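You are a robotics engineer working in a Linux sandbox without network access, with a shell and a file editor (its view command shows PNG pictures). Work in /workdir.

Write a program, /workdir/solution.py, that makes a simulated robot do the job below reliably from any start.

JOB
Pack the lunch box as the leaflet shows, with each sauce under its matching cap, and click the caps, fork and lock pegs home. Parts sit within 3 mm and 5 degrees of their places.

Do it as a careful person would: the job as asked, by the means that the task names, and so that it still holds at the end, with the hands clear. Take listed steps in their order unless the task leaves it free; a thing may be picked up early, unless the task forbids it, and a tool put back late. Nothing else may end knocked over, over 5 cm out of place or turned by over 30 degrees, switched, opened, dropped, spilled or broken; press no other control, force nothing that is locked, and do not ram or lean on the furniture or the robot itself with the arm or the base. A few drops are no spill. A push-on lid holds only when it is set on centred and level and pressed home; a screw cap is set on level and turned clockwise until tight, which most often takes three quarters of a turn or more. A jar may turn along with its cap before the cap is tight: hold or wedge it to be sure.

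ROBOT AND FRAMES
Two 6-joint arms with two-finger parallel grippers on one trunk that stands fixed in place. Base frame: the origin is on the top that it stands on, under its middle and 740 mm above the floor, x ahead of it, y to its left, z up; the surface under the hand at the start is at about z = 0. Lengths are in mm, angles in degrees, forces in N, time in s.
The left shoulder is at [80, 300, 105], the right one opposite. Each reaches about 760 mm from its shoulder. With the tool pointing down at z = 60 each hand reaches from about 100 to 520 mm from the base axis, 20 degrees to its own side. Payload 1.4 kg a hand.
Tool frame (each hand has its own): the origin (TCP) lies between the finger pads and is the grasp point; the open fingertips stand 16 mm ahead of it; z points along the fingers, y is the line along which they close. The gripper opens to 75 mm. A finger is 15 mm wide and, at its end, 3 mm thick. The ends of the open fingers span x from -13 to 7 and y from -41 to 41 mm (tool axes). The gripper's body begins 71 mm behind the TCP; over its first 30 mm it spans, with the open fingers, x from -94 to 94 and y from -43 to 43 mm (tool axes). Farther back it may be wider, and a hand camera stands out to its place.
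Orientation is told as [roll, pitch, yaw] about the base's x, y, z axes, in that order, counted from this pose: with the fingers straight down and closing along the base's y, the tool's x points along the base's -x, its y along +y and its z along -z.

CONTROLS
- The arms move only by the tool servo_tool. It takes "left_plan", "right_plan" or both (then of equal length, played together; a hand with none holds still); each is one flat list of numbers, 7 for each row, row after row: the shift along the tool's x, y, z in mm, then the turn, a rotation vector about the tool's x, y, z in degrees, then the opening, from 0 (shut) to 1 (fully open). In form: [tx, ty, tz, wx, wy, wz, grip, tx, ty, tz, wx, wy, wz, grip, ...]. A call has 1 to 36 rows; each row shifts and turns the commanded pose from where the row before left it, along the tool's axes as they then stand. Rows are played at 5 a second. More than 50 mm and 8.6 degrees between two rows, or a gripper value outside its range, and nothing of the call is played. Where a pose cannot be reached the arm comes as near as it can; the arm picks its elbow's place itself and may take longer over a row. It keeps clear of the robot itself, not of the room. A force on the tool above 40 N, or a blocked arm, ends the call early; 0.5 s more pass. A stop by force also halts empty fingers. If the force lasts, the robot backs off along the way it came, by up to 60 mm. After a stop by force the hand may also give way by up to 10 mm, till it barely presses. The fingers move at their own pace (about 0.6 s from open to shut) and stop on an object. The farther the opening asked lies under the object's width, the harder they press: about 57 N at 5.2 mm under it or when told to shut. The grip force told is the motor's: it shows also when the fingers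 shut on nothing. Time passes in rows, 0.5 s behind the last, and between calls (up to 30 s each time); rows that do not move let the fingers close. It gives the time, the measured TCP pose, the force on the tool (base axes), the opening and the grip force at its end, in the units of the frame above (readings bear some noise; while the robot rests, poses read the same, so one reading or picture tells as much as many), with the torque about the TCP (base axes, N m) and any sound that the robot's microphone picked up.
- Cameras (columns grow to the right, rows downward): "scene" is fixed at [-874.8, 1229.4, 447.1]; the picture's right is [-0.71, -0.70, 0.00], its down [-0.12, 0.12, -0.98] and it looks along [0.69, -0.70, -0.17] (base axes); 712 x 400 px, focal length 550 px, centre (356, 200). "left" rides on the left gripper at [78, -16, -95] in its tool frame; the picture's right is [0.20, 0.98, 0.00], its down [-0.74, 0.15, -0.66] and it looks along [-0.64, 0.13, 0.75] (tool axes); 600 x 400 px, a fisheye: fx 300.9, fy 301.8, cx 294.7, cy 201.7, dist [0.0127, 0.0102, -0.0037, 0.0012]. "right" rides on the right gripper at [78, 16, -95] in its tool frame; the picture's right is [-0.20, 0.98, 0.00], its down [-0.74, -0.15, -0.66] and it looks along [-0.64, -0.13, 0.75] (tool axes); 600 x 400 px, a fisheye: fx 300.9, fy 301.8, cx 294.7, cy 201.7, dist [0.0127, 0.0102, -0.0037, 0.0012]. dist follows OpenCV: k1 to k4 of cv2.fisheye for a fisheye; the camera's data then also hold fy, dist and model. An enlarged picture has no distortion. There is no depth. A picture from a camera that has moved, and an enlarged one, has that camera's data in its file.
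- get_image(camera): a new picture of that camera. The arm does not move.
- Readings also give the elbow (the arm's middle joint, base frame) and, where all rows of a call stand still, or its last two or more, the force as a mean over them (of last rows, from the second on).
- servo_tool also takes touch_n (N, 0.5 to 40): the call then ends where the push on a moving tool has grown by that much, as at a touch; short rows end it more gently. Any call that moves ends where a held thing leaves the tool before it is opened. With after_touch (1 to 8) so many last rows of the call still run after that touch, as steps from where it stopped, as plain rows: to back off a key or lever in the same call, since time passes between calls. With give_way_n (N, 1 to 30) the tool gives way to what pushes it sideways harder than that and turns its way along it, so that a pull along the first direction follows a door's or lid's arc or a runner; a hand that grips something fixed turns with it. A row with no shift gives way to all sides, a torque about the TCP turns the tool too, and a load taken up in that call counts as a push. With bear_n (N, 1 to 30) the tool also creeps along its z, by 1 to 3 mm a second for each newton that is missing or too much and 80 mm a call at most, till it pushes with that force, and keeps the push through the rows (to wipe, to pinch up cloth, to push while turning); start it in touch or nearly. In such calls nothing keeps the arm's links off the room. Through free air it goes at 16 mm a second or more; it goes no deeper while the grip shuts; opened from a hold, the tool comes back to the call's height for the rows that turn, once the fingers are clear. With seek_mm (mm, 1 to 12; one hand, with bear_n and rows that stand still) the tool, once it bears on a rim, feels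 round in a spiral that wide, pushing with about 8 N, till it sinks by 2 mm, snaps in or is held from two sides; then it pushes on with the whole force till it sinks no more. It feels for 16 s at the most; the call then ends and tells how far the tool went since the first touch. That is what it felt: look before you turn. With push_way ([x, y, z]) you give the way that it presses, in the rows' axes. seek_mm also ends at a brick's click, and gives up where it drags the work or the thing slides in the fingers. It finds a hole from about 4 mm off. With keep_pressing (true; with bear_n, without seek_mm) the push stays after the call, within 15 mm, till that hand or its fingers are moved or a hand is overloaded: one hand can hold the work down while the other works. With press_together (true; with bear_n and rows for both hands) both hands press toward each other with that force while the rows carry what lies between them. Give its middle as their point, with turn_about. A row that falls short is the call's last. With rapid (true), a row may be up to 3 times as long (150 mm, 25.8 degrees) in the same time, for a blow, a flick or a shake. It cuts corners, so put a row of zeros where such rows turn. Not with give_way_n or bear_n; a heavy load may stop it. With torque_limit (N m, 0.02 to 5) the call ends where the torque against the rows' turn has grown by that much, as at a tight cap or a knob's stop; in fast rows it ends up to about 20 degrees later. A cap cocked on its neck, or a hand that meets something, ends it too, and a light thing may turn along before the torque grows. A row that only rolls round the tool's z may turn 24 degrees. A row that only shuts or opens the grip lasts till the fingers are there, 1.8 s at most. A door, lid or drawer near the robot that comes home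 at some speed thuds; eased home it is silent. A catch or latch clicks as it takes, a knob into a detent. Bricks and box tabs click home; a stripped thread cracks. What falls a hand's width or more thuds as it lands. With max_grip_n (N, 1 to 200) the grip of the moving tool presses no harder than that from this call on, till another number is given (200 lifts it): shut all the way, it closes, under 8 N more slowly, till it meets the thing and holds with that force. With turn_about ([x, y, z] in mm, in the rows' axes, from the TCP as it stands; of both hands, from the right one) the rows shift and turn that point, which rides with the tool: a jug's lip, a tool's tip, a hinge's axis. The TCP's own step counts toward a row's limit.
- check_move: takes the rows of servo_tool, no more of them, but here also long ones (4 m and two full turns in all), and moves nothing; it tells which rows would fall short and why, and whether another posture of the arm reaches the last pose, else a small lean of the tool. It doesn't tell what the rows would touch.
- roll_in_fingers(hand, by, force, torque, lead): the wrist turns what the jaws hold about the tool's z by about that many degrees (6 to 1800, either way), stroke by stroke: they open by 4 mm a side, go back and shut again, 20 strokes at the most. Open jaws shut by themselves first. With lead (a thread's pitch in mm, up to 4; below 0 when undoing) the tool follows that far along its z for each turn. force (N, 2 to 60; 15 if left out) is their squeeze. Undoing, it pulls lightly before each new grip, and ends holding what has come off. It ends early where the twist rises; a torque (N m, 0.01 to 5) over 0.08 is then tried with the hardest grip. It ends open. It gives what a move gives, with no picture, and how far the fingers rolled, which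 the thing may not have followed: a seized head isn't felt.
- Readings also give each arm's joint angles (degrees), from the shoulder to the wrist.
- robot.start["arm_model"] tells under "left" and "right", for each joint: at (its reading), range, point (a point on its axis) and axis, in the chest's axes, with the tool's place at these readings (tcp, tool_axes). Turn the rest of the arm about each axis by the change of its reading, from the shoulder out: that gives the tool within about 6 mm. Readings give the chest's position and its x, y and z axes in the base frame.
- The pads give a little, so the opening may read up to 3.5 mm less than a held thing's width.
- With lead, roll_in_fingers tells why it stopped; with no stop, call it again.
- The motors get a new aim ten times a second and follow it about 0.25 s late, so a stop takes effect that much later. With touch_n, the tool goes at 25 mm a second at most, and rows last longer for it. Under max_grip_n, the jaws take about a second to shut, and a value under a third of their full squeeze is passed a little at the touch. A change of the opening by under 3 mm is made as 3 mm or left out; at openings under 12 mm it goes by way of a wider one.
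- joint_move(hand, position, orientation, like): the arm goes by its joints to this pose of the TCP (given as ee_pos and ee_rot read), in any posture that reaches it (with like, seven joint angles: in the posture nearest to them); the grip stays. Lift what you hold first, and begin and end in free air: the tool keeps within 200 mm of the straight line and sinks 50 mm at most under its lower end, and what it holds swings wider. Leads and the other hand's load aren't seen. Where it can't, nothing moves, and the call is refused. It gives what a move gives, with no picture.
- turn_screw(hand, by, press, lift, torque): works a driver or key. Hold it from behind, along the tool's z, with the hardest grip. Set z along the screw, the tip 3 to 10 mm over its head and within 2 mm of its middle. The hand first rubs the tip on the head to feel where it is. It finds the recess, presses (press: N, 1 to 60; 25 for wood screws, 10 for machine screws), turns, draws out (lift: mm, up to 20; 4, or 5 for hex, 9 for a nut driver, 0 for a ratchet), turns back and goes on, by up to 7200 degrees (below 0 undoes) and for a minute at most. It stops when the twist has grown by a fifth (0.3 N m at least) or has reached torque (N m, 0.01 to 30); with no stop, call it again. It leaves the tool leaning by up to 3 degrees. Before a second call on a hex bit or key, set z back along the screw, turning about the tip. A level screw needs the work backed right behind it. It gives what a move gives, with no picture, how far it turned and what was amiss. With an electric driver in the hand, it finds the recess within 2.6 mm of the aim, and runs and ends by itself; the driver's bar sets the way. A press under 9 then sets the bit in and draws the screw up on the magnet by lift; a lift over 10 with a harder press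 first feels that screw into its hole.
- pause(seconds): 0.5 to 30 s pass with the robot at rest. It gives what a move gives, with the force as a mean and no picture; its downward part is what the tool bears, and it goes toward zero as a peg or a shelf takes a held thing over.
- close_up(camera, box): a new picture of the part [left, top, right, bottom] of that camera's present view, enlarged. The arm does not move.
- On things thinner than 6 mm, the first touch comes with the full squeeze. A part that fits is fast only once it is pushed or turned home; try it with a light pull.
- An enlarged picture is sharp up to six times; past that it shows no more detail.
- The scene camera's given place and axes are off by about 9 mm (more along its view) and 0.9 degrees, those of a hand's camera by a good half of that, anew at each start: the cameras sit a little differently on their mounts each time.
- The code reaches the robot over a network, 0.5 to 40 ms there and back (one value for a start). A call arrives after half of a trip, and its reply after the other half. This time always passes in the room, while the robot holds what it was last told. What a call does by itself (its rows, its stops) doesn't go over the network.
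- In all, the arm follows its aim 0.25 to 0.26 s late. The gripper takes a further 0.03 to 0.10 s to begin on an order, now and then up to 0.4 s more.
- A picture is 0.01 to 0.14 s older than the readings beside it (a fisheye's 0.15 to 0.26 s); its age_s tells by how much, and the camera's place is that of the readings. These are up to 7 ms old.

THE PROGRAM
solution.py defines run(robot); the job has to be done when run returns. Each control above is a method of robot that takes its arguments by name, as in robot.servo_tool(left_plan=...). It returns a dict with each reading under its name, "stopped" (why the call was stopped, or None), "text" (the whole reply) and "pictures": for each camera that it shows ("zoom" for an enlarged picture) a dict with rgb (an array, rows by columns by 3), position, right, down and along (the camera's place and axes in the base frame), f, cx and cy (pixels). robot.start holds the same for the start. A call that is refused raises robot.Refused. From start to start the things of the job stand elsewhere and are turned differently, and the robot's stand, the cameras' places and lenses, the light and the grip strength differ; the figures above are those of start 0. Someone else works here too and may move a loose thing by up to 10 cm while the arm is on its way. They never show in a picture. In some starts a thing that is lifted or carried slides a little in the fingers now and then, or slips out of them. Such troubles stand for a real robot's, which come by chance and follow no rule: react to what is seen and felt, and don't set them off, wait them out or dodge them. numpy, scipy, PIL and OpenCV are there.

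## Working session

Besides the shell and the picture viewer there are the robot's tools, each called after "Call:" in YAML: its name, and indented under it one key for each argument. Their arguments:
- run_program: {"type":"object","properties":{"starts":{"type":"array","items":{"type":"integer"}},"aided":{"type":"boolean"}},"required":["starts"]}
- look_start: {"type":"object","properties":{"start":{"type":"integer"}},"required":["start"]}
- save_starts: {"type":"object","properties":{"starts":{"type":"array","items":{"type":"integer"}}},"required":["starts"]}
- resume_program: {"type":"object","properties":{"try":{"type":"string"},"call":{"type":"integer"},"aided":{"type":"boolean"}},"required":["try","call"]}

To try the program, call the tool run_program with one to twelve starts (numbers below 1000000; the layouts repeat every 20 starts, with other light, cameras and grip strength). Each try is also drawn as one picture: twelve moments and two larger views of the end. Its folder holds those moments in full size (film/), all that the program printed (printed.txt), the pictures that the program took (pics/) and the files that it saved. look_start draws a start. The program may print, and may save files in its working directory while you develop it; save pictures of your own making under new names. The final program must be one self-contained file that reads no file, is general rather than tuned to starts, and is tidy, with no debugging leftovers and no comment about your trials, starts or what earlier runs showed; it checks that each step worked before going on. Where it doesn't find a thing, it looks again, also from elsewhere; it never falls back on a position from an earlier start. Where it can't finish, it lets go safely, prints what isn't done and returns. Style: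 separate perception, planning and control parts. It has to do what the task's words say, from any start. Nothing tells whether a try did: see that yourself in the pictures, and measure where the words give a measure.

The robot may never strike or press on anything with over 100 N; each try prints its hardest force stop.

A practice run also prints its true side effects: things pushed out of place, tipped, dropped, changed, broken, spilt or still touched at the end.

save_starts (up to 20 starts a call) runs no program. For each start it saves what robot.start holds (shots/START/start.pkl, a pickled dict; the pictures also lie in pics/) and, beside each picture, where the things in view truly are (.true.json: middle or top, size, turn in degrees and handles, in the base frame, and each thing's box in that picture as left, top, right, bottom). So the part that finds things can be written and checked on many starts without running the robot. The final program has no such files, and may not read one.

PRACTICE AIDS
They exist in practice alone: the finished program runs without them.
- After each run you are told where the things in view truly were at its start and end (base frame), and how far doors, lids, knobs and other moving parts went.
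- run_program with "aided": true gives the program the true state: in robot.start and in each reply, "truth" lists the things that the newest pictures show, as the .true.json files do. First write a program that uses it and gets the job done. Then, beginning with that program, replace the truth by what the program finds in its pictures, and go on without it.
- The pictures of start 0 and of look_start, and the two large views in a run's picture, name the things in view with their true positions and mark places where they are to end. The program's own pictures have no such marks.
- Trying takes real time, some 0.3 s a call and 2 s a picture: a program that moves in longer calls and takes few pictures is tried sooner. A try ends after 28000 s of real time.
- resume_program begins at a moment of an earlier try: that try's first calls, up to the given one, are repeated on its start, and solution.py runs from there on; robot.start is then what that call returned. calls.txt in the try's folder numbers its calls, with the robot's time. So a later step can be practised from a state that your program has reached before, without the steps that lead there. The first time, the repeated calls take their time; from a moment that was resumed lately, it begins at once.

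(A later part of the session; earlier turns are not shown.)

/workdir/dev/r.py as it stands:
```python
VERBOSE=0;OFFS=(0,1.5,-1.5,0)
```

```bash
cd /workdir; cat src/g_job.py
```

```text
# ======================================================================================
# The job: looking for things
# ======================================================================================

NUDGED = (0.7, 0.7, 0, 0, 0, 0.4)  # doubt that the box gains when something is put into it
PUSHED = (6, 6, 0.3, 0.3, 0.3, 4)  # doubt about a resting thing that is not quite where it was
GRIPPED = (0.8, 0.4, 1, 0.5, 1.2, 0.5)  # doubt about a part in the fingers, in the tool's axes
PICKED_UP = (1.5, 0.4, 2.5, 1, 5, 1)  # the same after a fall
CARRIED = (0.3, 0.1, 0.3, 0.2, 0.5, 0.2)
SLID = (2, 0.3, 7, 0.3, 4, 0.3)
SEATED = (1, 1, 1, 1, 1, 1)  # doubt about a part that was let go in its seat
TAMPED = (1, 1, 3, 2, 2, 1)
UNSEATED = (4, 4, 4, 5, 5, 4)
PROBES = [(0, 0), (0, 0), (-1.4, 0), (1.4, 0), (0, 1), (0, -1)]  # where to aim, in the tool's axes, after each miss


class Scout:
    """Moves the hands' cameras about until things are found. One arm at a time is at work."""

    def __init__(self, robot):
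        self.world = World(robot.start)
        self.arms = {name: Arm(robot, self.world, name) for name in SIDES}
        self.arm, self.box, self.just_found = self.arms["left"], self.world.add(BOX), None

    def use(self, name):
        """Gives the middle of the table to one arm; the other goes to its own side."""
        if self.arm.name != name:
            self.arm.park()
        self.arm = self.arms[name]

    def calibrate(self, arm):
        arm.park()
        for opening in (FULL_OPENING, 42, 14):
            arm.grip(opening, rest=3)
            self.world.see_fingers(arm.hand, arm.picture())

    def survey_box(self, colours):
        """Looks at the box from several sides, which also shows the arm's errors. Gives the rings' colours."""
        sightings = 0
        for count, (x, y) in enumerate([(310, 0), (300, 70), (300, -70), (380, 0), (230, 0), (310, 0), (310, 0)]):
            target = self.box.pose[:3, 3] + (0, 0, 40) if self.box.found else (x, y, 40)
            view = self.arm.view_of(target, 250, count)
            if self.observe(view, self.box, target, 220):
                sightings += 1
                colours = colours or self.world.read_marks(self.arm.hand, view, self.box)
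            if sightings >= 3 and colours:
                break
        return colours

    def survey(self, parts):
        """Looks over the arm's side of the table until its tray and the parts are found."""
        tray, hand = self.world.add(TRAY), self.arm.hand
        for thing in [tray] + parts:
            thing.local = flat_pose(320, 300 * hand.side, 0)
        for count, (x, y) in enumerate([(-45, 0), (10, -30), (-50, 40), (-70, -50), (40, 40), (0, -110), (0, 110)]):
            middle = tray.pose[:3, 3]
            view = self.arm.view_of(middle + (x, y * hand.side, 20), 260, int(count > 1))
            for thing in [tray] + parts:
                if thing.found:
                    seen = self.world.see(hand, view, thing)
                    thing.found = seen.good() or seen.in_view < 2 * thing.shape.radius
                if not thing.found and tray.found and count < 3:
                    self.world.search(hand, view, thing, tray.pose[:3, 3], 200, lowest=1)
                elif not thing.found and (thing is tray or count >= 3):
                    self.world.search(hand, view, thing, middle, 260)
            if count and all(thing.found for thing in [tray] + parts):
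                break
        self.world.holders += [(part.kind.holder, part.pose) for part in parts if part.found and part.kind.holder]

    def observe(self, view, thing, middle=None, radius=135):
        """Updates a resting thing from a picture, searching for it if it has been moved."""
        if thing.found and self.world.see(self.arm.hand, view, thing, (PUSHED, pose(thing.middle))).good():
            return True
        middle = thing.middle if middle is None else middle
        return not thing.handled and self.world.search(self.arm.hand, view, thing, middle, radius)

    def pinpoint(self, thing, fit):
        """Checks where a thing seems to lie in a first shot by two more from close by, and takes that for its pose."""
        shots = list(fit.shots)
        for count, distance in enumerate((210, 170)):
            view = self.arm.view_of(fit.middle, distance, count + 1)
            if self.observe(view, thing, fit.middle, 45):
                return True
            shots.insert(0, self.world.shot(self.arm.hand, view, thing))
        fit = self.world.locate(thing, shots, fit.middle, 25)
        if fit and len(fit.sightings) > 1 and fit.merit > 0:
            self.world.adopt(self.arm.hand, thing, fit)
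            if thing.middle[2] > 8 and outside(self.box.shape, self.box.pose, thing.middle[:2]) == 0:
                thing.attach(self.box)
        return thing.found

    def find(self, thing):
        """Looks for a lost thing where it last was, and then all around."""
        last, ruled_out = np.r_[thing.middle[:2], 25], []
        around = [np.array([x, y, 25]) for x in (210, 380) for y in range(-420, 421, 140)]
        for target in [last, last] + sorted(around, key=lambda place: np.linalg.norm(place - last)):
            if not self.arm.load and target[1] * self.arm.hand.side < -90:
                self.use("left" if target[1] > 0 else "right")
            view = self.arm.view_of(target, 250)
            if not self.observe(view, thing, target, 200) and thing is not self.box:
                self.world.see(self.arm.hand, view, self.box, (PUSHED,))
                fit = self.world.locate(thing, [self.world.shot(self.arm.hand, view, thing)], target, 160, ruled_out)
                ruled_out = [fit] if fit and not self.pinpoint(thing, fit) else []
            if thing.found:
                self.just_found = thing
                return
        raise Stuck(f"the {thing.name} was not found")


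# ======================================================================================
# The job: handling things
# ======================================================================================


class Handler(Scout):
    """Takes, puts down, puts in and presses home, by sight."""

    def approach(self, thing, hold, opening):
        """Brings the fingers to just over a hold on a thing, looking on the way."""
        arm, planned, trusted, self.just_found = self.arm, thing.pose, self.just_found is thing, None
        arm.travel(stand_off(self.world, planned @ hold))
        if not self.observe(arm.picture(), thing) and not trusted:
            thing.lose()
        if thing.found and not apart(planned, thing.pose, 15, 10):
            arm.opening = opening
            arm.glide(above(thing.pose @ hold, 24), 10, 3)
            self.observe(arm.picture(), thing)
        if not thing.found or apart(planned, thing.pose, 15, 10):
            raise Trouble(f"the {thing.name} is not where it was")
        arm.settle(above(thing.pose @ hold, 20), 1.0)
        arm.glide(above(thing.pose @ hold, 5), 8, 1)

    def reach_round(self, thing, hold, opening, shallow=False):
        """Brings the open fingers to a hold; in a shallow one their tips come to rest on the thing."""
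        self.approach(thing, hold, opening)
        if shallow:
            self.arm.settle(above(thing.pose @ hold, 4), 0.7, 3)
            self.arm.glide(above(thing.pose @ hold, -2.5), 3, 2, free=False)
        else:
            self.arm.glide(thing.pose @ hold, 4, 1)
            self.arm.settle(thing.pose @ hold, 0.8, 3)

    def drag(self, hold, opening, path):
        """Pinches the box and slides it along the path."""
        arm, box = self.arm, self.box
        self.reach_round(box, hold, opening)
        arm.grip(0, 40)
        start = box.pose
        hold = inverse(start) @ arm.pose
        try:
            arm.follow(lifted(np.r_[start[None], path] @ hold, 4), 14, 1, free=False)
            arm.glide(path[-1] @ hold, 6, 2, free=False)
            arm.glide(arm.pose, rest=1, free=False)
        finally:
            there = arm.pose @ inverse(hold)
            box.reset(None, flat_pose(*there[:2, 3], 0, yaw_of(there)), (5, 5, 0.2, 0.1, 0.1, 3))
            arm.grip(opening)
        arm.back_off()
        if not self.observe(arm.picture(), box):
            box.lose()
            self.find(box)

    def check_hold(self, step):
        if not (step.part.held and -9 < self.arm.hand.opening - step.grasp.width < 5 and self.arm.holds()):
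            step.part.lose()
            raise Trouble(f"the {step.part.name} is not in the fingers")

    def take(self, step):
        """Closes the fingers on the part."""
        part = step.part
        step.grasp, step.spot = plan_pick(self.world, step)
        self.use(step.grasp.hand.name)
        arm, hold = self.arm, step.grasp.holds[0]
        roll, opening = plan_reach(self.world, part, step.grasp)
        arm.hand.failures.append(part.pose @ hold)
        self.reach_round(part, hold @ roll, opening, step.grasp.shallow)
        miss = six_of(inverse(hold @ PAD) @ inverse(part.pose) @ arm.pose @ PAD)
        if np.linalg.norm(miss[:3]) > 4:
            part.lose()
            raise Trouble(f"the fingers did not get round the {part.name}")
        for opening in (step.width + 2, step.shut, step.shut - 3.5) if step.shut else (0,):
            if opening >= step.shut or not arm.holds():
                with suppress(Trouble):  # a soft thing that yields can pass for one that has left the fingers
                    arm.grip(opening, step.squeeze)
        miss *= (not step.grasp.shallow) * np.array((1, 0, 1, 0, 0, 0)) + (0, 0, 0, 0, 1, 0)
        part.reset(arm.hand.tool, inverse(hold @ PAD @ pose_of(miss) @ inverse(PAD)), np.zeros(6))
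        part.loosen(PICKED_UP if part.handled else GRIPPED, arm.pose @ PAD)
        part.handled, step.clicked = True, False
        self.check_hold(step)
        arm.hand.failures.pop()

    def pick(self, step):
        self.take(step)
        self.arm.glide(lifted(self.arm.pose, 25), 8, 0, free=False)
        self.check_hold(step)

    def put_down(self, step):
        """Sets the held part on its spot and lets go."""
        arm, part = self.arm, step.part
        if any(not apart(failed, step.spot @ inverse(part.local), 15, 15) for failed in arm.hand.failures):
            step.spot = plan_put_down(self.world, part, step.grasp)
        arm.hand.failures.append(step.spot @ inverse(part.local))
        arm.travel(lifted(arm.hand.failures[-1], 30))
        self.check_hold(step)
        self.world.see(arm.hand, arm.picture(), part, (SLID, arm.pose @ PAD))
        goal = step.spot @ inverse(part.local)
        arm.settle(lifted(goal, 10), 1.0, point=part.local)
        arm.glide(lifted(goal, -2 if step.shut else -5), 4, 2, free=False)
        arm.glide(arm.pose, rest=1, free=False)
        arm.grip(step.grasp.width + 12)
        arm.hand.failures.pop()
        part.lose()
        arm.back_off()

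    def watch(self, step, repeated=False):
        """Looks at the held part and at what it goes onto."""
        self.check_hold(step)
        arm, part, before = self.arm, step.part, self.box.pose
        view = arm.picture()
        if not repeated:
            part.loosen(CARRIED, arm.pose @ PAD)
        self.world.see(arm.hand, view, part, (SLID, arm.pose @ PAD), repeated)
        seen = self.world.see(arm.hand, view, self.box, (PUSHED,))
        if step.host is not self.box:
            seen = max(seen, self.world.see(arm.hand, view, step.host), key=Match.good)
        if not seen.good() and seen.in_view > 80 and not self.observe(view, self.box):
            self.box.lose()
        if not self.box.found or apart(before, self.box.pose, 8, 5):
            raise Trouble("the box is not where it was")

    def lower(self, step, rise):
        self.arm.sink(step.tool(rise), step.guide + 1 - rise)

    def align(self, step, rise):
        """Brings the held part to so far above its goal, by sight."""
        self.lower(step, rise)
        for _ in range(3):
            self.arm.send([], 2)
            self.watch(step, repeated=True)
            if np.linalg.norm(step.offset()[:2]) < 0.8 and np.abs(step.offset()[3:5]).max() < 1.2:
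                return
            self.arm.settle(step.tool(rise), 0.6, 4, step.part.local)

    def touch_down(self, step, rise):
        """Lowers the held part the last of its way. One that nothing guides is raised again if it lands aside."""
        arm, height = self.arm, step.guide + 1.5
        way = max(BOTH, key=lambda way: reach_margin(arm.hand, step.tool(height, pitch=5 * way)))
        for height, shift, pitch in step.entry:
            arm.glide(step.tool(height, (way * shift, 0), way * pitch), 4, 1, free=False)
        for _ in range(4):
            arm.settle(step.tool(height), 0.5, 4, step.part.local)
            arm.clicks = 0
            self.lower(step, rise - 2)
            if step.guided or np.linalg.norm(step.offset()[:2]) < 1.1:
                break
        for shift in step.jiggle:
            arm.glide(step.tool(rise - 2, shift), 3, 1, free=False)
            self.box.loosen(NUDGED)

    def push_home(self, step, point):
        """Presses harder and harder through a point that the tool carries, until the part clicks."""
        arm, lowest = self.arm, self.arm.pose[2, 3] - step.proud - 5
        for share in (0.5, 0.9, 1.3, 1.6, 1.9):
            if not arm.clicks and arm.pose[2, 3] > lowest:
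                arm.press(np.array([0, 0, -share * step.push]), point)

    def let_go(self, step):
        """Leaves the held part in its seat; one that can be pushed home in the fingers is pushed first."""
        arm, part = self.arm, step.part
        if step.pushed_in_fingers:
            self.push_home(step, part.local)
        arm.glide(arm.pose, rest=1, free=False)
        arm.grip(step.grasp.width + 6)
        step.presume_seated(SEATED)
        self.box.loosen(NUDGED)
        arm.back_off()
        step.clicked = bool(step.push and arm.clicks)

    def place(self, step):
        arm, part = self.arm, step.part
        (step.goal,), (rise,), (merit,) = rate_places(self.world, step, step.grasp.only(inverse(part.local)))
        if merit < POOREST:
            step.spot = plan_put_down(self.world, part, step.grasp)
            raise Trouble(f"the {part.name} needs another grasp")
        beside = (inverse(step.host.pose) @ step.tool(0))[:2, :2] @ PROBES[step.misses % len(PROBES)]
        step.goal, seat = pose((*beside, 0)) @ step.goal, (step.host.pose @ step.seat)[:3, 3]
        clear = headroom(self.world.obstacles(), seat) - seat[2]
        arm.travel(step.tool(clear))
        self.watch(step)
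        arm.settle(step.tool(clear - 6), 1.0, point=part.local)
        self.align(step, step.guide + 4)
        self.touch_down(step, rise)
        if step.offset()[2] > min(step.proud, rise + 13):
            self.box.loosen(NUDGED)
            self.watch(step)
        if step.offset()[2] > step.proud or np.abs(step.offset()[3:5]).max() > 8:
            step.misses += 1
            raise Trouble(f"the {part.name} does not go in")
        self.let_go(step)

    def reseat(self, step):
        """Takes the part where it lies and lets go of it anew, shifted to its seat if nothing guides it there."""
        self.take(step)
        self.arm.clicks = 0
        if not step.guided:
            step.goal = step.nearest_seat()
            self.touch_down(step, 0)
        self.let_go(step)

    def tamp(self, step):
        """Presses on the part's top with shut fingertips."""
        arm, tips = self.arm, pose((0, 0, 16))
        hold = plan_tamp(self.world, step, arm.hand)
        self.approach(step.part, hold, 0)
        arm.clicks = 0
        arm.glide(step.part.pose @ hold, 4, 1, free=False)
        if step.push:
            self.push_home(step, tips)
        else:
            arm.sink(step.host.pose @ step.nearest_seat() @ hold)
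            arm.press(np.array([0, 0, -5.0]), tips)
        step.presume_seated(TAMPED)
        self.box.loosen(NUDGED)
        arm.back_off()
        step.clicked = bool(step.push and arm.clicks)

    def inspect(self, step):
        """Looks at a part, from other sides too unless it shows in its seat. False if it is not seen near there."""
        arm, part, shown = self.arm, step.part, None
        arm.view_yaws.insert(0, yaw_of(arm.pose @ DOWN))
        for count in range(3):
            view = arm.view_of(part.middle, 190, count) if count else arm.picture()
            self.observe(view, self.box)
            if step.jiggle:  # it misses its seat by too little to be given the benefit of the doubt
                part.loosen(UNSEATED)
            seen = self.world.see(arm.hand, view, part, (UNSEATED,))
            if step.error()[1] < -2.5:  # one picture tells little of depth, but nothing lies under its seat
                step.presume_seated(SEATED)
                seen = self.world.see(arm.hand, view, part)
            if seen.good() and (step.in_seat() or step.push and step.over_seat()):
                return True
            shown = part.local if seen.good() else shown
            step.presume_seated(SEATED)
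        if shown is not None:
            part.reset(step.host, shown, TAMPED)
        return shown is not None

    def is_home(self, step, seen=False):
        """Whether the part sits in its place; if it stands proud or has not clicked, it is pressed first.

        One that stays silent in its seat, however often it is put in anew, is left there.
        """
        for attempt in range(4):
            if not (seen and not attempt or self.inspect(step) or step.clicked):
                step.part.lose()
                return False
            if step.clicked or step.in_seat() and (not step.push or attempt == 3 and step.misses > 2):
                return True
            if not (step.over_seat() or step.off_its_catch()) or step.shut or step.jiggle or attempt == 3:
                step.misses += 1
                return False
            if step.pushed_in_fingers or step.off_its_catch():
                self.reseat(step)
            else:
                self.tamp(step)


# ======================================================================================
# The job: the whole
# ======================================================================================


class Packer(Handler):
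    """Finds the things, brings the box within reach of both arms and works through the leaflet."""

    def __init__(self, robot):
        super().__init__(robot)
        self.steps, self.done, self.berth = [], [], None

    @property
    def todo(self):
        return [step for step in self.steps if step not in self.done]

    def prepare(self):
        colours = None
        for arm in self.arms.values():
            self.calibrate(arm)
        for name in SIDES:
            self.use(name)
            colours = self.survey_box(colours)
        if not colours:
            raise Stuck("the open box with its marked rings was not found")
        self.steps, things = leaflet_steps(colours), {BOX: self.box, CLOSED_BOX: self.box}
        for step in self.steps:
            step.part, step.host = self.world.add(step.kind), things[step.onto]
            things[step.kind] = step.part
        for name in reversed(SIDES):
            self.use(name)
            parts = [step.part for step in self.steps if step.hand == name]
            self.survey(sorted(parts, key=lambda part: -part.shape.radius))

    def bring_box(self, step):
        """Slides the box to where the steps that are left can be done, unless it stands there."""
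        if self.berth is not None and not apart(self.berth, self.box.pose, 14, 7) and not lies_flat(step):
            return
        goal = plan_box_pose(self.world, self.box, self.steps, [step] if lies_flat(step) else self.todo)
        hands = [arm.hand for arm in self.arms.values() if not arm.load]
        for _ in range(7):
            if not apart(goal, self.box.pose, 14, 7):
                break
            plan = plan_drag(self.world, hands, self.box, plan_box_path(self.world, self.box, goal))
            if plan is None:
                break
            self.use(plan[0])
            self.drag(*plan[1:])
        self.berth = None if lies_flat(step) else self.box.pose

    def advance(self, step):
        """Takes the part one move nearer to its place. True once it is home."""
        part = step.part
        for thing in (self.box, part):
            if not thing.found:
                self.find(thing)
        if self.just_found is part and step.over_seat():
            self.use(step.hand)
            part.attach(step.host)
            if self.is_home(step, seen=True) or not part.found:
                return part.found
        if not (part.held and step.grasp.shallow):
            self.bring_box(step)
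        if not part.held:
            self.pick(step)
        self.use(step.grasp.hand.name)
        if step.spot is not None:
            self.put_down(step)
            return False
        self.place(step)
        return self.is_home(step)

    def carry_out(self, step):
        for hand in self.world.hands.values():
            hand.failures.clear()
        for _ in range(20):
            try:
                if self.advance(step):
                    self.done.append(step)
                    return
            except Trouble as trouble:
                self.arm.recover(trouble)
        raise Stuck(f"the {step.part.name} could not be put in its place")

    def close_box(self):
        """From now on the box, its lid and all that is in it are one thing."""
        self.box.kind = CLOSED_BOX
        for step in self.done:
            step.part.found = False

    def review(self):
        """Looks over the uppermost parts once more. Those that are not in their places count as not done."""
        covered = (ICE_PACK, *POTS.values())
        for step in [step for step in self.done if step.part.found and step.kind not in covered]:
            if not self.inspect(step):
                step.part.lose()
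                self.done.remove(step)

    def work(self):
        reviews = 0
        while self.todo:
            step = self.todo[0]
            self.carry_out(step)
            if step.kind is LID:
                self.close_box()
            elif (not self.todo or self.todo[0].kind is LID) and reviews < 5:
                self.review()
                reviews += 1

    def finish(self):
        """Puts down what is still held and takes the hands clear."""
        for step, _ in itertools.product(self.steps, range(4)):
            if step.part.held:
                try:
                    self.use(step.grasp.hand.name)
                    step.spot = plan_put_down(self.world, step.part, step.grasp)
                    self.put_down(step)
                except (Stuck, Trouble) as trouble:
                    self.arm.recover(trouble)
        with suppress(Trouble):
            self.arm.park()


def run(robot):
    packer = Packer(robot)
    try:
        packer.prepare()
        packer.work()
        silent = ", ".join(step.kind.name for step in packer.steps if step.push and not step.clicked)
        print(f"The lunch box is packed, but no click came from: {silent}." if silent else "The lunch box is packed.")
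    except (Stuck, Trouble) as reason:
        print(f"Stopped: {reason}. Not done: {', '.join(step.kind.name for step in packer.todo) or 'the whole job'}.")
    packer.finish()
```

```bash
cd /workdir; cat src/e_plan.py
```

```text
# ======================================================================================
# Planning: the leaflet
# ======================================================================================

PAD = pose((0, 0, 10))  # the middle of the pads' contact, in the tool's axes
LEANS = (0, 6, 12, 18, -6)  # of the tool about its closing line; above zero the camera sinks


@dataclass(eq=False)
class Grasp:
    """Ways for one hand to hold a part that is so wide between the fingers."""
    hand: Hand
    holds: np.ndarray  # poses of the tool in the part's axes
    width: float
    rises: tuple = (0,)  # how far above its seat the part may be let go; none if it must be taken anew for that
    shallow: bool = False  # whether the fingertips rest on the part

    def only(self, hold):
        return replace(self, holds=hold[None])


@dataclass(eq=False)
class Step:
    """How one part is held and where the leaflet puts it."""
    kind: Kind
    hand: str
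    grip: tuple  # where the pads take it, in its own axes
    width: float
    squeeze: float
    onto: Kind
    seat: np.ndarray  # its final pose, in the axes of what it goes onto
    guide: float  # how far above its seat it first comes between guides
    push: float = 0.0  # the force that clicks it home
    proud: float = 3.8  # how far above its seat it may come to rest before it is let go or pushed
    shut: float = 0.0  # the opening asked to hold it; a soft thing is squeezed no further
    tilts: tuple = (0,)  # turns about its length at which it may be set down
    jiggle: tuple = ()  # shifts (x, y) that take it off the rim of a shallow pocket
    guided: bool = True  # whether its seat centres it
    entry: tuple = ()  # (rise, shift, pitch) by which one end goes in first and is set against its wall
    regrip: tuple = None  # where the pads take it once it is in its clip
    part: Thing = None
    host: Thing = None
    grasp: Grasp = None  # how it was last taken
    spot: np.ndarray = None  # where it is to be put down for another grasp, if anywhere
    goal: np.ndarray = None  # the pose, like seat, that it is brought to
    misses: int = 0
    clicked: bool = False

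    @property
    def pushed_in_fingers(self):
        return 0 < 2 * self.push < self.squeeze

    def tool(self, rise, shift=(0, 0), pitch=0):
        """The tool's pose at which the held part is so far above and beside its goal, and pitched about its foot."""
        there = pose(self.goal[:3, 3] + (*shift, 0), turn((0, pitch, 0)) @ self.goal[:3, :3])
        return lifted(self.host.pose @ there @ inverse(self.part.local), rise)

    def offset(self):
        """How the part is shifted and turned from its goal, in the host's axes."""
        there = inverse(self.host.pose) @ self.part.pose
        return np.r_[there[:3, 3] - self.goal[:3, 3], turn_of(there[:3, :3] @ self.goal[:3, :3].T)]

    def nearest_seat(self):
        """The seat, with the part the same way round as it is now."""
        there = inverse(self.host.pose) @ self.part.pose
        return max(self.seat @ spins(self.kind), key=lambda seat: np.trace(inverse(seat) @ there))

    def error(self):
        """How far the part is beside and above its seat, and how far it is turned or tilted."""
        miss = six_of(inverse(self.host.pose @ self.nearest_seat()) @ self.part.pose)
        return np.linalg.norm(miss[:2]), miss[2], np.linalg.norm(miss[3:6 if self.kind.period else 5])

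    def in_seat(self):
        beside, above, turned = self.error()
        if self.jiggle:  # one end may be on the pocket's rim
            top = extent(self.kind.shape.corners, inverse(self.host.pose @ self.seat) @ self.part.pose)[1]
            return beside < 2.6 and top < self.kind.shape.height + 3
        return beside < (2.6 if self.guided else 2.0) and above < 2.6 and turned < 6

    def presume_seated(self, doubt):
        """Takes the part to be in its seat."""
        self.part.reset(self.host, self.nearest_seat(), np.multiply(doubt, (1, 1, 1, 1, 1, bool(self.kind.period))))

    def over_seat(self):
        """Whether a push from above is all that the part may still need."""
        beside, above, turned = self.error()
        return beside < 3 and above < max(self.proud, self.guide - 10) + 2 and turned < 15

    def off_its_catch(self):
        """Whether the part is down in its clip, but has to be slid along it before it can click."""
        beside, above, turned = self.error()
        return self.push and not self.guided and 1.4 < beside < 10 and above < self.proud and turned < 6


def leaflet_steps(ring_colours):
    """The leaflet's steps in order, for a box whose three rings are marked with these colours."""
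    steps = [Step(ICE_PACK, "left", (0, 0, 12), 30, 25, BOX, flat_pose(0, 42, 4), 6.5, proud=2.5, tilts=(0, 4, 7),
                  jiggle=((0, 4), (5, 0), (-5, 0), (1, -5))),
             Step(WRAP, "left", (0, 0, 16), 36, 5, BOX, flat_pose(0, 42, 20), 2, shut=31.3, tilts=(0, 4, 7),
                  guided=False),
             Step(LONG_DIVIDER, "left", (0, 0, 45), 12, 30, BOX, flat_pose(0, 5, 4), 62, proud=42,
                  entry=((68, -3, 2), (66, -3, 5), (65, 2.5, 5), (56.5, 2, 0), (55, 0, 0))),
             Step(SHORT_DIVIDER, "left", (0, 0, 45), 12, 30, BOX, flat_pose(53, -34.5, 4, 90), 62, proud=42)]
    steps += [Step(POTS[colour], "left", (0, 0, 33), 36, 18, BOX, flat_pose(*ring, 4), 10)
              for colour, ring in zip(ring_colours, POT_RINGS)]
    steps += [Step(CAPS[colour], "right", (0, 0, 8.5), 41, 15, POTS[colour], flat_pose(0, 0, 36), 8.5, 15, 4.5)
              for colour in ring_colours]
    steps += [Step(SHAKER, "left", (0, 0, 41), 21, 15, BOX, flat_pose(75, -36, 4), 12),
              Step(LID, "right", (0, 4, 20), 14, 50, BOX, LID_SEAT, 7),
              Step(FORK, "right", (-8, 0, 11), 12, 30, CLOSED_BOX, flat_pose(8.1, -42, 75.3), 5, 15, 4.5,
                   guided=False, regrip=(-38, 0, 9))]
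    return steps + [Step(PEG, "left", (0, 0, 24.5), 18, 50, CLOSED_BOX, flat_pose(0, y, 56), 14.8, 15, 12.5)
                    for y in (88, -88)]


def spins(kind):
    """The turns about its upright axis that leave a thing of this kind the same."""
    return np.array([flat_pose(0, 0, 0, yaw) for yaw in np.arange(0, 360, kind.period or 15)])


def holds_at(grip, yaws, leans):
    """Tool poses that take a thing at the point grip, in the thing's axes."""
    return np.array([pose(grip, turn((0, 0, yaw)) @ turn((0, -lean, 0))) @ DOWN @ inverse(PAD)
                     for lean in leans for yaw in yaws])


def usual_grasp(step, hand):
    grip = step.regrip if step.regrip and step.part.parent is step.host else step.grip
    return Grasp(hand, holds_at(grip, (0, 180) if step.kind.period == 360 else (0,), LEANS), step.width)


def awkward_grasp(step, hand):
    """Holds for a part that has fallen."""
    if step.kind in DIVIDERS:  # by the ends of the handle, which stands out from the plate
        leans = np.array([-90, -60, -55, -50, -45, -40, 40, 45, 50, 55, 60, 90])
        out = np.sign(leans) * (1.8 + 6 * np.abs(np.sin(np.radians(leans))) + 4.7 * np.cos(np.radians(leans)))
        holds = [holds_at((0, -y, 43), (90,), (lean,))[0] for lean, y in zip(leans, out)]
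        return Grasp(hand, np.array(holds), 29.5, (0, 18, 24, 30, 36), shallow=True)
    if step.kind.period:
        return Grasp(hand, holds_at(step.grip, (0, 180), (-35, -20, 28, 40)), step.width, ())
    leans = [sign * lean for sign in BOTH for lean in (20, 30, 40, 45, 50, 60, 75, 90, 110, 130, 135, 140, 160, 180)]
    middle = step.kind.shape.mark[1] if step.kind is PEG else step.kind.shape.height / 2
    heights = middle + (step.grip[2] - middle) * np.clip(1.6 * np.cos(np.radians(leans)), -1, 1)
    holds = [holds_at((0, 0, z), (0,), (lean,))[0] for lean, z in zip(leans, heights)]
    return Grasp(hand, np.array(holds), step.width, ())


# ======================================================================================
# Planning: taking and placing
# ======================================================================================

MAST = (Shape([lathe([(65, 0), (65, 600)])]), np.eye(4))
TABLE = (Shape([block(-900, 900, -900, 900, -200, 0)]), np.eye(4))
FRONT_EDGE = 470  # the leaflet stands beyond this x
# Merits: of what cannot be done, of the least worth trying, of what will do without more ado, and of the best.
UNFIT, POOREST, FAIR, BEST = -9.0, -0.7, 0.3, 1.44


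def body_margin(hand, tools, angles):
    """How far the fingers and the camera stay from the robot's mast, the arm's own foot and the other arm's side."""
    points = np.c_[(0, 0, 10, 1), (-80, 0, -50, 1), camera_mount(hand.side)[:, 3]]
    tip, heel, camera = np.moveaxis((inverse(hand.root) @ tools @ points)[..., :3, :], -1, 0)
    gaps = [(tip, 106), (heel, 92), (camera, 48), (tip - shoulder(hand.side), 85)]
    gaps = [np.linalg.norm(gap[..., :2], axis=-1) - least for gap, least in gaps]
    near, from_foot = (gaps[-1] < 170) & ~np.isnan(angles).any(-1), np.full(gaps[-1].shape, np.inf)
    from_foot[near] = foot_margin(hand.side, angles[near])
    return np.min(gaps + [from_foot] + [hand.side * point[..., 1] + 205 for point in (tip, heel, camera)], axis=0)


def reach_margin(hand, tools):
    """By about how many degrees the joints stay inside their ranges, and the arm off the robot, at each tool pose."""
    angles = hand.angles_for(tools)
    margins = np.minimum(angles - JOINT_RANGE[:, 0], JOINT_RANGE[:, 1] - angles)
    margins[..., 2] = np.minimum(margins[..., 2], angles[..., 2] - 25)
    return np.minimum(np.nan_to_num(margins.min(-1), nan=-90), 0.5 * body_margin(hand, tools, angles))


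def clearance(points, frames, obstacles, enough=6.0):
    """How far the points stay from the obstacles, (shape, pose) each, for each pose that carries them."""
    poses, span = frames.reshape(-1, 4, 4), np.linalg.norm(points, axis=1).max()
    least = np.full(len(poses), enough)
    for shape, frame in obstacles:
        close = np.nonzero(outside(shape, frame, poses[:, :2, 3]) < span + enough)[0]
        for some in np.array_split(close, len(close) // 500 + 1):
            relative = inverse(frame) @ poses[some]
            cloud = points @ np.swapaxes(relative[:, :3, :3], 1, 2) + relative[:, None, :3, 3]
            owner, point = np.nonzero(cloud[..., 2] < shape.height + enough)
            cloud = cloud[owner, point]
            for solid in shape.bulk:
                near = ((cloud > solid.corners.min(0) - enough) & (cloud < solid.corners.max(0) + enough)).all(-1)
                np.minimum.at(least, some[owner[near]], solid.distance(cloud[near]))
    return least.reshape(frames.shape[:-2])


def headroom(obstacles, place=None):
    """A height at which things pass over the obstacles, or over those near a place."""
    return 14 + max([50] + [extent(shape.corners, frame)[1] for shape, frame in obstacles
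                            if place is None or outside(shape, frame, place[:2]) < 90])


def rate(hand, tools, lift, room):
    """Rates tool poses by reach, there and lifted, and by the room for the hand; below zero they will not do."""
    margin = np.minimum(reach_margin(hand, tools), reach_margin(hand, lifted(tools, lift)))
    by_reach, by_room = np.minimum((margin - 2) / 10, 1.2), np.minimum((room + 1) / 5, 1.2)
    front = (tools[..., 0, :] @ np.c_[(-94, 0, -53, 1), (100, 0, -104, 1), (-85, 0, -166, 1)]).max(-1)
    merits = np.minimum(by_reach, by_room) + 0.1 * (by_reach + by_room) - 0.005 * (front - FRONT_EDGE).clip(0)
    for failed in hand.failures:
        near = np.linalg.norm((tools - failed)[..., :3, 3], axis=-1) < 40
        merits -= 0.3 * (near & (np.einsum("...ij,ij", tools[..., :3, :3], failed[:3, :3]) > 2.8))
    return merits


def weaker(one, other):
    """The merit of two things that both have to work."""
    return np.minimum(one, other) + 0.075 * (np.maximum(one, other) - BEST)


def rate_picks(world, part, frame, grasp):
    """For each hold on a part at this pose: the best spin of the part to take it at, and the merit of that."""
    obstacles, variants = world.obstacles(part) + [TABLE], spins(part.kind)
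    tools = frame @ variants @ grasp.holds[:, None]
    room = clearance(hand_points(grasp.width + 12), tools, obstacles)
    merits = rate(grasp.hand, tools, max(headroom(obstacles, frame[:3, 3]) - frame[2, 3], 45), room)
    merits -= 3 * (tools[..., 2, 2] + 0.55).clip(0) + 0.5 * np.abs(tools[..., 2, 1])
    return variants[merits.argmax(1)], merits.max(1)


def goals_for(step, grasp):
    """The poses in the host's axes that the part may be brought to, those at which it is let go, and their costs."""
    half = np.abs(step.kind.shape.corners[:, 1]).max() * (step.kind is not WRAP)
    away = half * np.array([0, 0.2, 1])  # keeps the lower edge off the floor and off the pocket's rim
    tilted = {tilt: pose(away * np.sin(np.radians(tilt)), turn((tilt, 0, 0))) for tilt in step.tilts}
    options = [(step.seat @ tilted[tilt] @ spin, rise, 0.01 * (tilt + rise))
               for tilt in step.tilts for spin in spins(step.kind) for rise in grasp.rises]
    goals, rises, costs = (np.array(column) for column in zip(*options))
    return goals, np.array([lifted(goal, rise) for goal, rise in zip(goals, rises)]), costs


def rate_places(world, step, grasp):
    """For each hold: the best goal for the part, how far above that it is let go, and the merit."""
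    goals, releases, costs = goals_for(step, grasp)
    obstacles, seat = world.obstacles(step.part), (step.host.pose @ step.seat)[:3, 3]
    tools = step.host.pose @ releases @ grasp.holds[:, None]
    room = clearance(hand_points(grasp.width + 5), tools, obstacles)
    merits = rate(grasp.hand, tools, headroom(obstacles, seat) - seat[2] - min(grasp.rises), room) - costs
    best = merits.argmax(1)
    return goals[best], (releases - goals)[best, 2, 3], merits.max(1)


def ways_to_rest(part):
    """The turns from upright at which the part may be put down."""
    if part.kind in DIVIDERS:
        return [(84, 0, 0)] + [(0, 0, 0)] * part.held
    return [(0, 0, 0)] + [(0, 90, 0)] * (not part.kind.period and (part.kind.hollow or bool(tilt_of(part.pose) > 20)))


def free_spots(world, part):
    """Poses at which the part can rest clear of everything, one array for each way of resting."""
    kind, obstacles = part.kind, world.obstacles(part) + [MAST]
    places = np.mgrid[150:411:26, -416:417:26].reshape(2, -1).T
    places = level(places, world.floor(places))
    for way in ways_to_rest(part):
        rest = resting(kind.shape, turn(way))
        low, high = carry(rest, kind.shape.corners).min(0) - 6, carry(rest, kind.shape.corners).max(0) + 6
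        xs, ys = (np.linspace(a, b + 1, int((b - a) / 10) + 1) for a, b in zip(low[:2], high[:2]))
        plot = np.array(list(itertools.product(xs, ys, (7, 60))))
        yaws = range(0, 360, 15) if kind.period or any(way) else (0,)
        frames = np.array([flat_pose(*place, yaw) for place in places for yaw in yaws])
        frames = frames[clearance(plot, frames, obstacles) >= 6]
        if len(frames):
            yield frames[np.random.default_rng(0).permutation(len(frames))[:900]] @ rest


def rate_spots(world, part, spots, grasp):
    """The merit of each hold at each of these poses of the part, which differ only in place and yaw."""
    relative = spins(part.kind) @ grasp.holds[:, None]
    points, tools = hand_points(grasp.width + 12), spots[0] @ relative
    above_floor = extent(points, tools)[0] - extent(part.kind.shape.corners, spots[0])[0]
    hold, spin = np.nonzero((np.abs(tools[..., 2, 1]) < 0.1) & (above_floor > 0) & (tools[..., 2, 2] < -0.55))
    tools = spots[:, None] @ relative[hold, spin]
    spot, way = np.nonzero(rate(grasp.hand, tools, 70, 6) > FAIR)
    room = np.minimum(clearance(points, tools[spot, way], world.obstacles(part)), above_floor[hold, spin][way])
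    merits = np.full((len(spots), len(grasp.holds)), UNFIT)
    np.maximum.at(merits, (spot, hold[way]), rate(grasp.hand, tools[spot, way], 70, room))
    return merits


def plan_pick(world, step):
    """How to take the part, and the pose at which to put it down for another grasp first (or None)."""
    part = step.part
    grasps = [usual_grasp(step, world.hands[step.hand])]
    for widened in (False, True):
        if widened:
            grasps = [make(step, hand) for make in (usual_grasp, awkward_grasp) for hand in world.hands.values()]
        ways = [grasp.only(hold) for grasp in grasps for hold in grasp.holds]
        turned, picks = map(np.concatenate, zip(*[rate_picks(world, part, part.pose, grasp) for grasp in grasps]))
        onward = np.concatenate([rate_places(world, step, grasp)[2] if grasp.rises else np.full(len(grasp.holds), UNFIT)
                                 for grasp in grasps])
        merits = weaker(picks, onward) - 0.15 * np.abs([way.holds[0, 2, 0] for way in ways])
        options = [(merits.max(), merits.argmax(), None)]
        if merits.max() > FAIR:
            break
    else:
        options += plan_regrasps(world, part, grasps, picks, onward)
    merit, best, spot = max(options, key=lambda option: option[0])
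    if merit < POOREST:
        raise Stuck(f"the {part.name} lies where the fingers cannot take it")
    way = ways[best]
    if spot is not None:
        spot = spot @ rate_picks(world, part, spot, way)[0][0] @ inverse(turned[best])
    return way.only(turned[best] @ way.holds[0]), spot


def plan_regrasps(world, part, grasps, picks, onward):
    """The best (merit, hold, first spot) for putting the part down once, twice and so on, on its way to its seat."""
    groups, options = list(free_spots(world, part)), []
    if groups:
        spots = np.concatenate(groups)
        there = np.block([[rate_spots(world, part, group, grasp) for grasp in grasps] for group in groups])
        for count in range(1, 5):
            via = weaker(there, weaker(there, onward).max(1)[:, None])
            onward = via.max(0)
            best = weaker(picks, onward).argmax()
            options.append((weaker(picks, onward)[best] - 0.12 * count, best, spots[via[:, best].argmax()]))
    return options


def plan_put_down(world, part, grasp):
    """Any pose at which the held part can be left."""
    grasp = grasp.only(inverse(part.local))
    rated = [(rate_spots(world, part, spots, grasp)[:, 0], spots) for spots in free_spots(world, part)]
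    options = [(merits.max(), spots[merits.argmax()]) for merits, spots in rated if merits.max() > 0]
    if not options:
        raise Stuck(f"there is no place to put the {part.name} down")
    spot = max(options, key=lambda option: option[0])[1]
    return spot @ rate_picks(world, part, spot, grasp)[0][0]


def plan_reach(world, part, grasp):
    """The roll of the hold and the opening that bring the fingers round the part, between what is next to it."""
    options = [(0, 12)] + [(roll, 8) for roll in (0, 4, -4, 7, -7, 10, -10, 14, -14) if not grasp.shallow]
    options = [(PAD @ pose(axes=turn((roll, 0, 0))) @ inverse(PAD), grasp.width + spare) for roll, spare in options]
    rooms = [clearance(hand_points(opening), part.pose @ grasp.holds @ roll, world.obstacles(part), 1.0)[0]
             for roll, opening in options]
    return options[np.argmax(rooms) if max(rooms) > 0 else 0]


def plan_tamp(world, step, hand):
    """The tool's pose, in the part's axes, at which the shut fingertips touch the middle of its top."""
    holds = holds_at((*step.grip[:2], step.kind.shape.height + 6), range(0, 360, 15), LEANS)
    tools = step.part.pose @ holds
    turns = np.abs([wrap(yaw_of(tool) - yaw_of(hand.tool.pose)) for tool in tools])
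    merits = rate(hand, tools, 45, clearance(hand_points(0), tools, world.obstacles(step.part)))
    return holds[(merits - 0.5 * np.abs(holds[:, 2, 0]) - 0.001 * turns).argmax()]


# ======================================================================================
# Planning: where the box stands, and the arms' ways
# ======================================================================================


def box_is_clear(world, box, frames, gap=12.0):
    """Whether the box keeps clear of everything around it at each of these poses."""
    corners = rounded(-95, 95, -75, 75, 10)
    rim = level(np.r_[np.linspace(corners, np.roll(corners, 1, 0), 8).reshape(-1, 2), rounded(-15, 15, -99, 99, 0)], 8)
    around = [(thing.shape, thing.pose) for thing in world.others(box) if thing.parent is None] + [MAST]
    cloud = rim @ np.swapaxes(frames[:, :2, :3], 1, 2) + frames[:, None, :2, 3]
    inside = [outside(box.shape, np.eye(4), (np.linalg.inv(frames) @ there[:, 3])[:, :2]) == 0 for _, there in around]
    clear = [outside(shape, there, cloud).min(1) > gap for shape, there in around]
    return np.all(clear, axis=0) & ~np.any(inside, axis=0)


def rate_box_poses(world, steps, todo, frames):
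    """For each pose of the box, the merit of the hardest of the steps to do."""
    placed, worst, total = {BOX: np.eye(4), CLOSED_BOX: np.eye(4)}, np.full(len(frames), np.inf), 0
    obstacles = [(BOX.shape, np.eye(4))]
    for step in steps:
        host = placed[step.onto]
        if step in todo:
            grasp = (awkward_grasp if lies_flat(step) else usual_grasp)(step, world.hands[step.hand])
            picks = rate_picks(world, step.part, step.part.pose, grasp)[1]
            if not step.part.found or step.part.handled or picks.max() < FAIR:  # its grasp is still open
                picks[:] = BEST
            _, releases, costs = goals_for(step, grasp)
            tools = host @ releases @ grasp.holds[:, None]
            room = clearance(hand_points(grasp.width + 5), tools, obstacles)
            hold, goal = np.nonzero(room >= min(room.max() - 2, 3))
            lift = headroom(obstacles) - (host @ step.seat)[2, 3]
            merits = rate(grasp.hand, frames[:, None] @ tools[hold, goal], lift, room[hold, goal]) - costs[goal]
            merits = np.minimum(merits, picks[hold]).max(1)
            worst, total = np.minimum(worst, merits), total + merits
        placed[step.kind] = host @ step.seat
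        obstacles.append((step.kind.shape, host @ step.seat))
    return worst + 0.3 * total / len(todo)


def lies_flat(step):
    """Whether the step's part is a divider that can only be taken by the ends of its handle."""
    return step.kind in DIVIDERS and step.part.found and tilt_of(step.part.pose) > 45


def plan_box_pose(world, box, steps, todo):
    """Where the box should stand for both arms to reach into it."""
    if rate_box_poses(world, steps, todo, box.pose[None])[0] > 0.9:
        return box.pose
    frames = np.array([flat_pose(x, y, 0, yaw) for x in range(190, 291, 20) for y in range(-80, 121, 20)
                       for yaw in range(0, 360, 15)])
    frames = frames[box_is_clear(world, box, frames, 18)]
    if not len(frames):
        return box.pose
    turns = np.abs([wrap(yaw_of(frame) - yaw_of(box.pose)) for frame in frames])
    return frames[(rate_box_poses(world, steps, todo, frames) - 0.0003 * turns).argmax()]


def slide(start, goal):
    """Poses on the table from start to goal, close together."""
    turned = wrap(yaw_of(goal) - yaw_of(start))
    count = int(max(np.linalg.norm(goal[:2, 3] - start[:2, 3]) / 10, abs(turned) / 4)) + 1
    return [flat_pose(*(start[:2, 3] + share * (goal[:2, 3] - start[:2, 3])), 0, yaw_of(start) + share * turned)
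            for share in np.linspace(0, 1, count + 1)[1:]]


def plan_box_path(world, box, goal):
    """A way for the box to its goal; it is turned at a place where there is room for that."""
    start, best = box.pose, None
    spots = [goal[:2, 3], start[:2, 3]] + [(x, y) for x in (210, 250, 290, 330) for y in range(-120, 121, 20)]
    for spot in spots:
        before, after = flat_pose(*spot, 0, yaw_of(start)), flat_pose(*spot, 0, yaw_of(goal))
        path = np.array(slide(start, before) + slide(before, after) + slide(after, goal))
        cost = len(path) + 30 * (~box_is_clear(world, box, path)).sum() + 0.05 * max(spot[0] - 250, 0)
        if best is None or cost < best[0]:
            best = cost, path
    return best[1]


def plan_drag(world, hands, box, path):
    """The hand, its hold on the box's wall or ear, its opening, and the part of the path that it can go."""
    grips = [((x, s * 73.5, 57), 0) for x in (-55, -35, 35, 60) for s in BOTH]
    grips += [((s * 93.5, y, 57), 90) for y in (-25, 35) for s in BOTH]
    grips, opening = ([((0, s * 91, 61), 90) for s in BOTH], 46) if box.kind is CLOSED_BOX else (grips, 24)
    chosen = np.concatenate([holds_at(grip, (yaw, yaw + 180), (0, 12)) for grip, yaw in grips])
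    room = clearance(hand_points(opening - 4), box.pose @ chosen, world.obstacles())
    options = []
    for hand in hands:
        tools = np.r_[box.pose[None], path][:, None] @ chosen
        margin = np.minimum(reach_margin(hand, tools), reach_margin(hand, lifted(tools, 40)))
        fine = (margin > 6) & (hand.side * tools[..., 1, 3] > -130)
        steps = np.cumprod(fine, axis=0).sum(0) - 1
        for i, count in enumerate(steps):
            if count > 0 and room[i] > 2:
                merit = count + 0.1 * min(margin[:count + 1, i].min(), 20) + 0.5 * room[i]
                options.append((merit, hand.name, chosen[i], opening, path[:count]))
    return max(options, key=lambda option: option[0])[1:] if options else None


def plan_view(hand, target, distance=230.0, avoid=()):
    """A tool pose from which the camera has target clear of the fingers, and not from the yaws to avoid."""
    aim = camera_mount(hand.side)[:3, 3] + np.array([-0.38, 0.1 * hand.side, 0.92]) * distance
    options = [(yaw, lean) for yaw in range(-180, 180, 15) for lean in (-10, 0, 10, 20, 30, 40)]
    tools = np.array([flat_pose(*target, yaw) @ pose(axes=turn((0, -lean, 0))) for yaw, lean in options])
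    tools = tools @ DOWN @ pose(-aim)
    tools[:, 2, 3] = np.maximum(tools[:, 2, 3], 125)
    yaws, leans = np.array(options).T
    reach = np.linalg.norm(tools[:, :2, 3] - shoulder(hand.side)[:2], axis=1)
    merits = np.minimum(reach_margin(hand, tools), 8) - 0.08 * np.abs(leans) - 0.2 * (170 - reach).clip(0)
    merits -= 0.02 * np.abs(np.nan_to_num(hand.angles_for(tools)[:, 5])) + 0.2 * (tools[:, 0, 3] - 400).clip(0)
    for yaw in avoid:
        merits -= 6 * (np.abs(wrap(yaws - yaw)) < 50)
    return tools[merits.argmax()], yaws[merits.argmax()]


def straight(start, goal, count):
    change = six_of(inverse(start) @ goal)
    return np.array([start @ pose_of(share * change) for share in np.linspace(0, 1, count + 1)[1:]])


def plan_travel(hand, goal, height, points):
    """Tool poses that raise these points of the tool to height, if the arm can, swing over and come down on goal."""
    start, first, last = hand.tool.pose, hand.joints.angles, hand.angles_for(goal)
    if np.isnan(last).any():
        raise Trouble(f"the {hand.name} arm cannot reach")
    count = int(np.abs(last - first).max() / 2) + 2
    tools = np.array([hand.tool_at(angles) for angles in np.linspace(first, last, count)])
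    lowest = np.linspace(start[2, 3], goal[2, 3], count)
    for tool, low in zip(tools, lowest):
        tool[2, 3] = max(tool[2, 3] + height - extent(points, tool)[0], low)
        while tool[2, 3] > low and reach_margin(hand, tool) < 3:
            tool[2, 3] = max(tool[2, 3] - 3, low)
    return np.r_[straight(start, tools[0], 10), tools[1:], straight(tools[-1], goal, 10)]


def above(tool, distance):
    """The tool drawn back upward, square to its closing line."""
    way = (0, 0, 1) - tool[2, 1] * tool[:3, 1]
    return pose(distance * way / np.linalg.norm(way)) @ tool


def stand_off(world, tool):
    """The tool drawn back so far that the open fingers have room to narrow on their way down."""
    distances = np.arange(30, 101, 10)
    tools = np.array([above(tool, distance) for distance in distances])
    room = clearance(hand_points(FULL_OPENING), tools, world.obstacles())
    return above(tool, distances[np.minimum(room, 3).argmax()] + 15)
```

```bash
cd /workdir; tail -30 solution.py; cat dev/res.sh; cat dev/inb.py; cat dev/x_fork.py
```

```text
    say(f'[{self.steps.index(step)}{_at()}] ')
    _Save(open(f'ck{len(LOG) - 1 + globals().get("BASE", 0)}.pkl', 'wb')).dump(self)
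    return _advance(self, step)
Packer.advance = advance
def _resume(robot):
    packer = _load(RESUME, robot)
    colours = [c for s in packer.steps for c in POTS if s.kind is POTS[c]]
    for old, new in zip(packer.steps, leaflet_steps(colours)):
        old.__dict__.update({k: v for k, v in new.__dict__.items() if k not in ('part', 'host', 'goal', 'grasp', 'spot', 'clicked', 'misses')})
    for t in packer.world.hands.values(): t.__dict__.setdefault('failures', [])
    try: packer.work()
    except Stuck as e: print('STUCK', e); packer.finish()
_run = run
def run(robot):
    try: (_resume if RESUME else _run)(Recorder(robot))
    except Exception: print(traceback.format_exc()[-500:])
    finally: TRACE.append(f'wall {time.time() - T0:.0f} cpu {time.process_time():.0f} { {k: round(v) for k, v in WALL.items()} }\n'); pickle.dump((LOG, NOTES), open('log.pkl', 'wb')); open('trace.txt', 'w').write(''.join(TRACE))
np.set_printoptions(suppress=True, linewidth=200)
_steps = leaflet_steps
def leaflet_steps(c):
    s = _steps(c); return s
_work = Packer.work
def work(self):
    step = self.steps[2]; self.done += self.steps[:2]
    for off in OFFS:
        PROBES[0] = (off, 0); step.misses = 0
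        say(f'OFF {off}\n')
        self.carry_out(step); self.done.remove(step)
    raise Stuck('test over')
Packer.work = work
#!/bin/bash
# res.sh RUN CALL "settings" [post]
cd /workdir; d=$(ls -d runs/$1*); ls $d/ck$2.pkl || exit
printf "VERBOSE=0\nRESUME='/workdir/$d/ck$2.pkl';BASE=$2\n$3\n" > dev/r.py; ./build.sh dev/r.py $4; date
"""inb.py RUN name a b: true and estimated pose in the box's frame"""
from v import *
R=Run(sys.argv[1]);P={i:k for i,a,k in R.N if a[0]=='send'}
for i in range(int(sys.argv[3]),int(sys.argv[4])+1):
    n,kw,r=R.L[i];tr=r.get('truth') or []
    b=[t for t in tr if t['name']=='lunch box'];t=[t for t in tr if sys.argv[2] in t['name']]
    if not(b and t): print(i,n);continue
    b,t=b[0],t[0];B=inverse(flat_pose(*b['centre'][:2],0,b['yaw']))
    h=[k[:-5] for k in kw if k.endswith('_plan')]
    s=''
    if i in P and h: s=f"tip {(B@P[i]['pose']@(0,0,16,1))[:3].round(1)} F {(B[:3,:3]@r[h[0]+'_force']).round(1)} w {r[h[0]+'_width']}"
    print(i,n[:5],carry(B,t['centre']).round(1),'yaw',wrap(t['yaw']-b['yaw'],180),'tilt',t.get('tilt'),'box',b['centre'][:2],b['yaw'],s)
_place = Handler.place
def place(self, step):
    keep = PROBES[0]
    if step.kind is FORK: PROBES[0] = (OFF, 0)
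    try: _place(self, step)
    finally: PROBES[0] = keep
Handler.place = place
_close = Packer.carry_out
def carry_out(self, step):
    _close(self, step)
    if step.kind is FORK: raise Stuck('test over')
Packer.carry_out = carry_out
```

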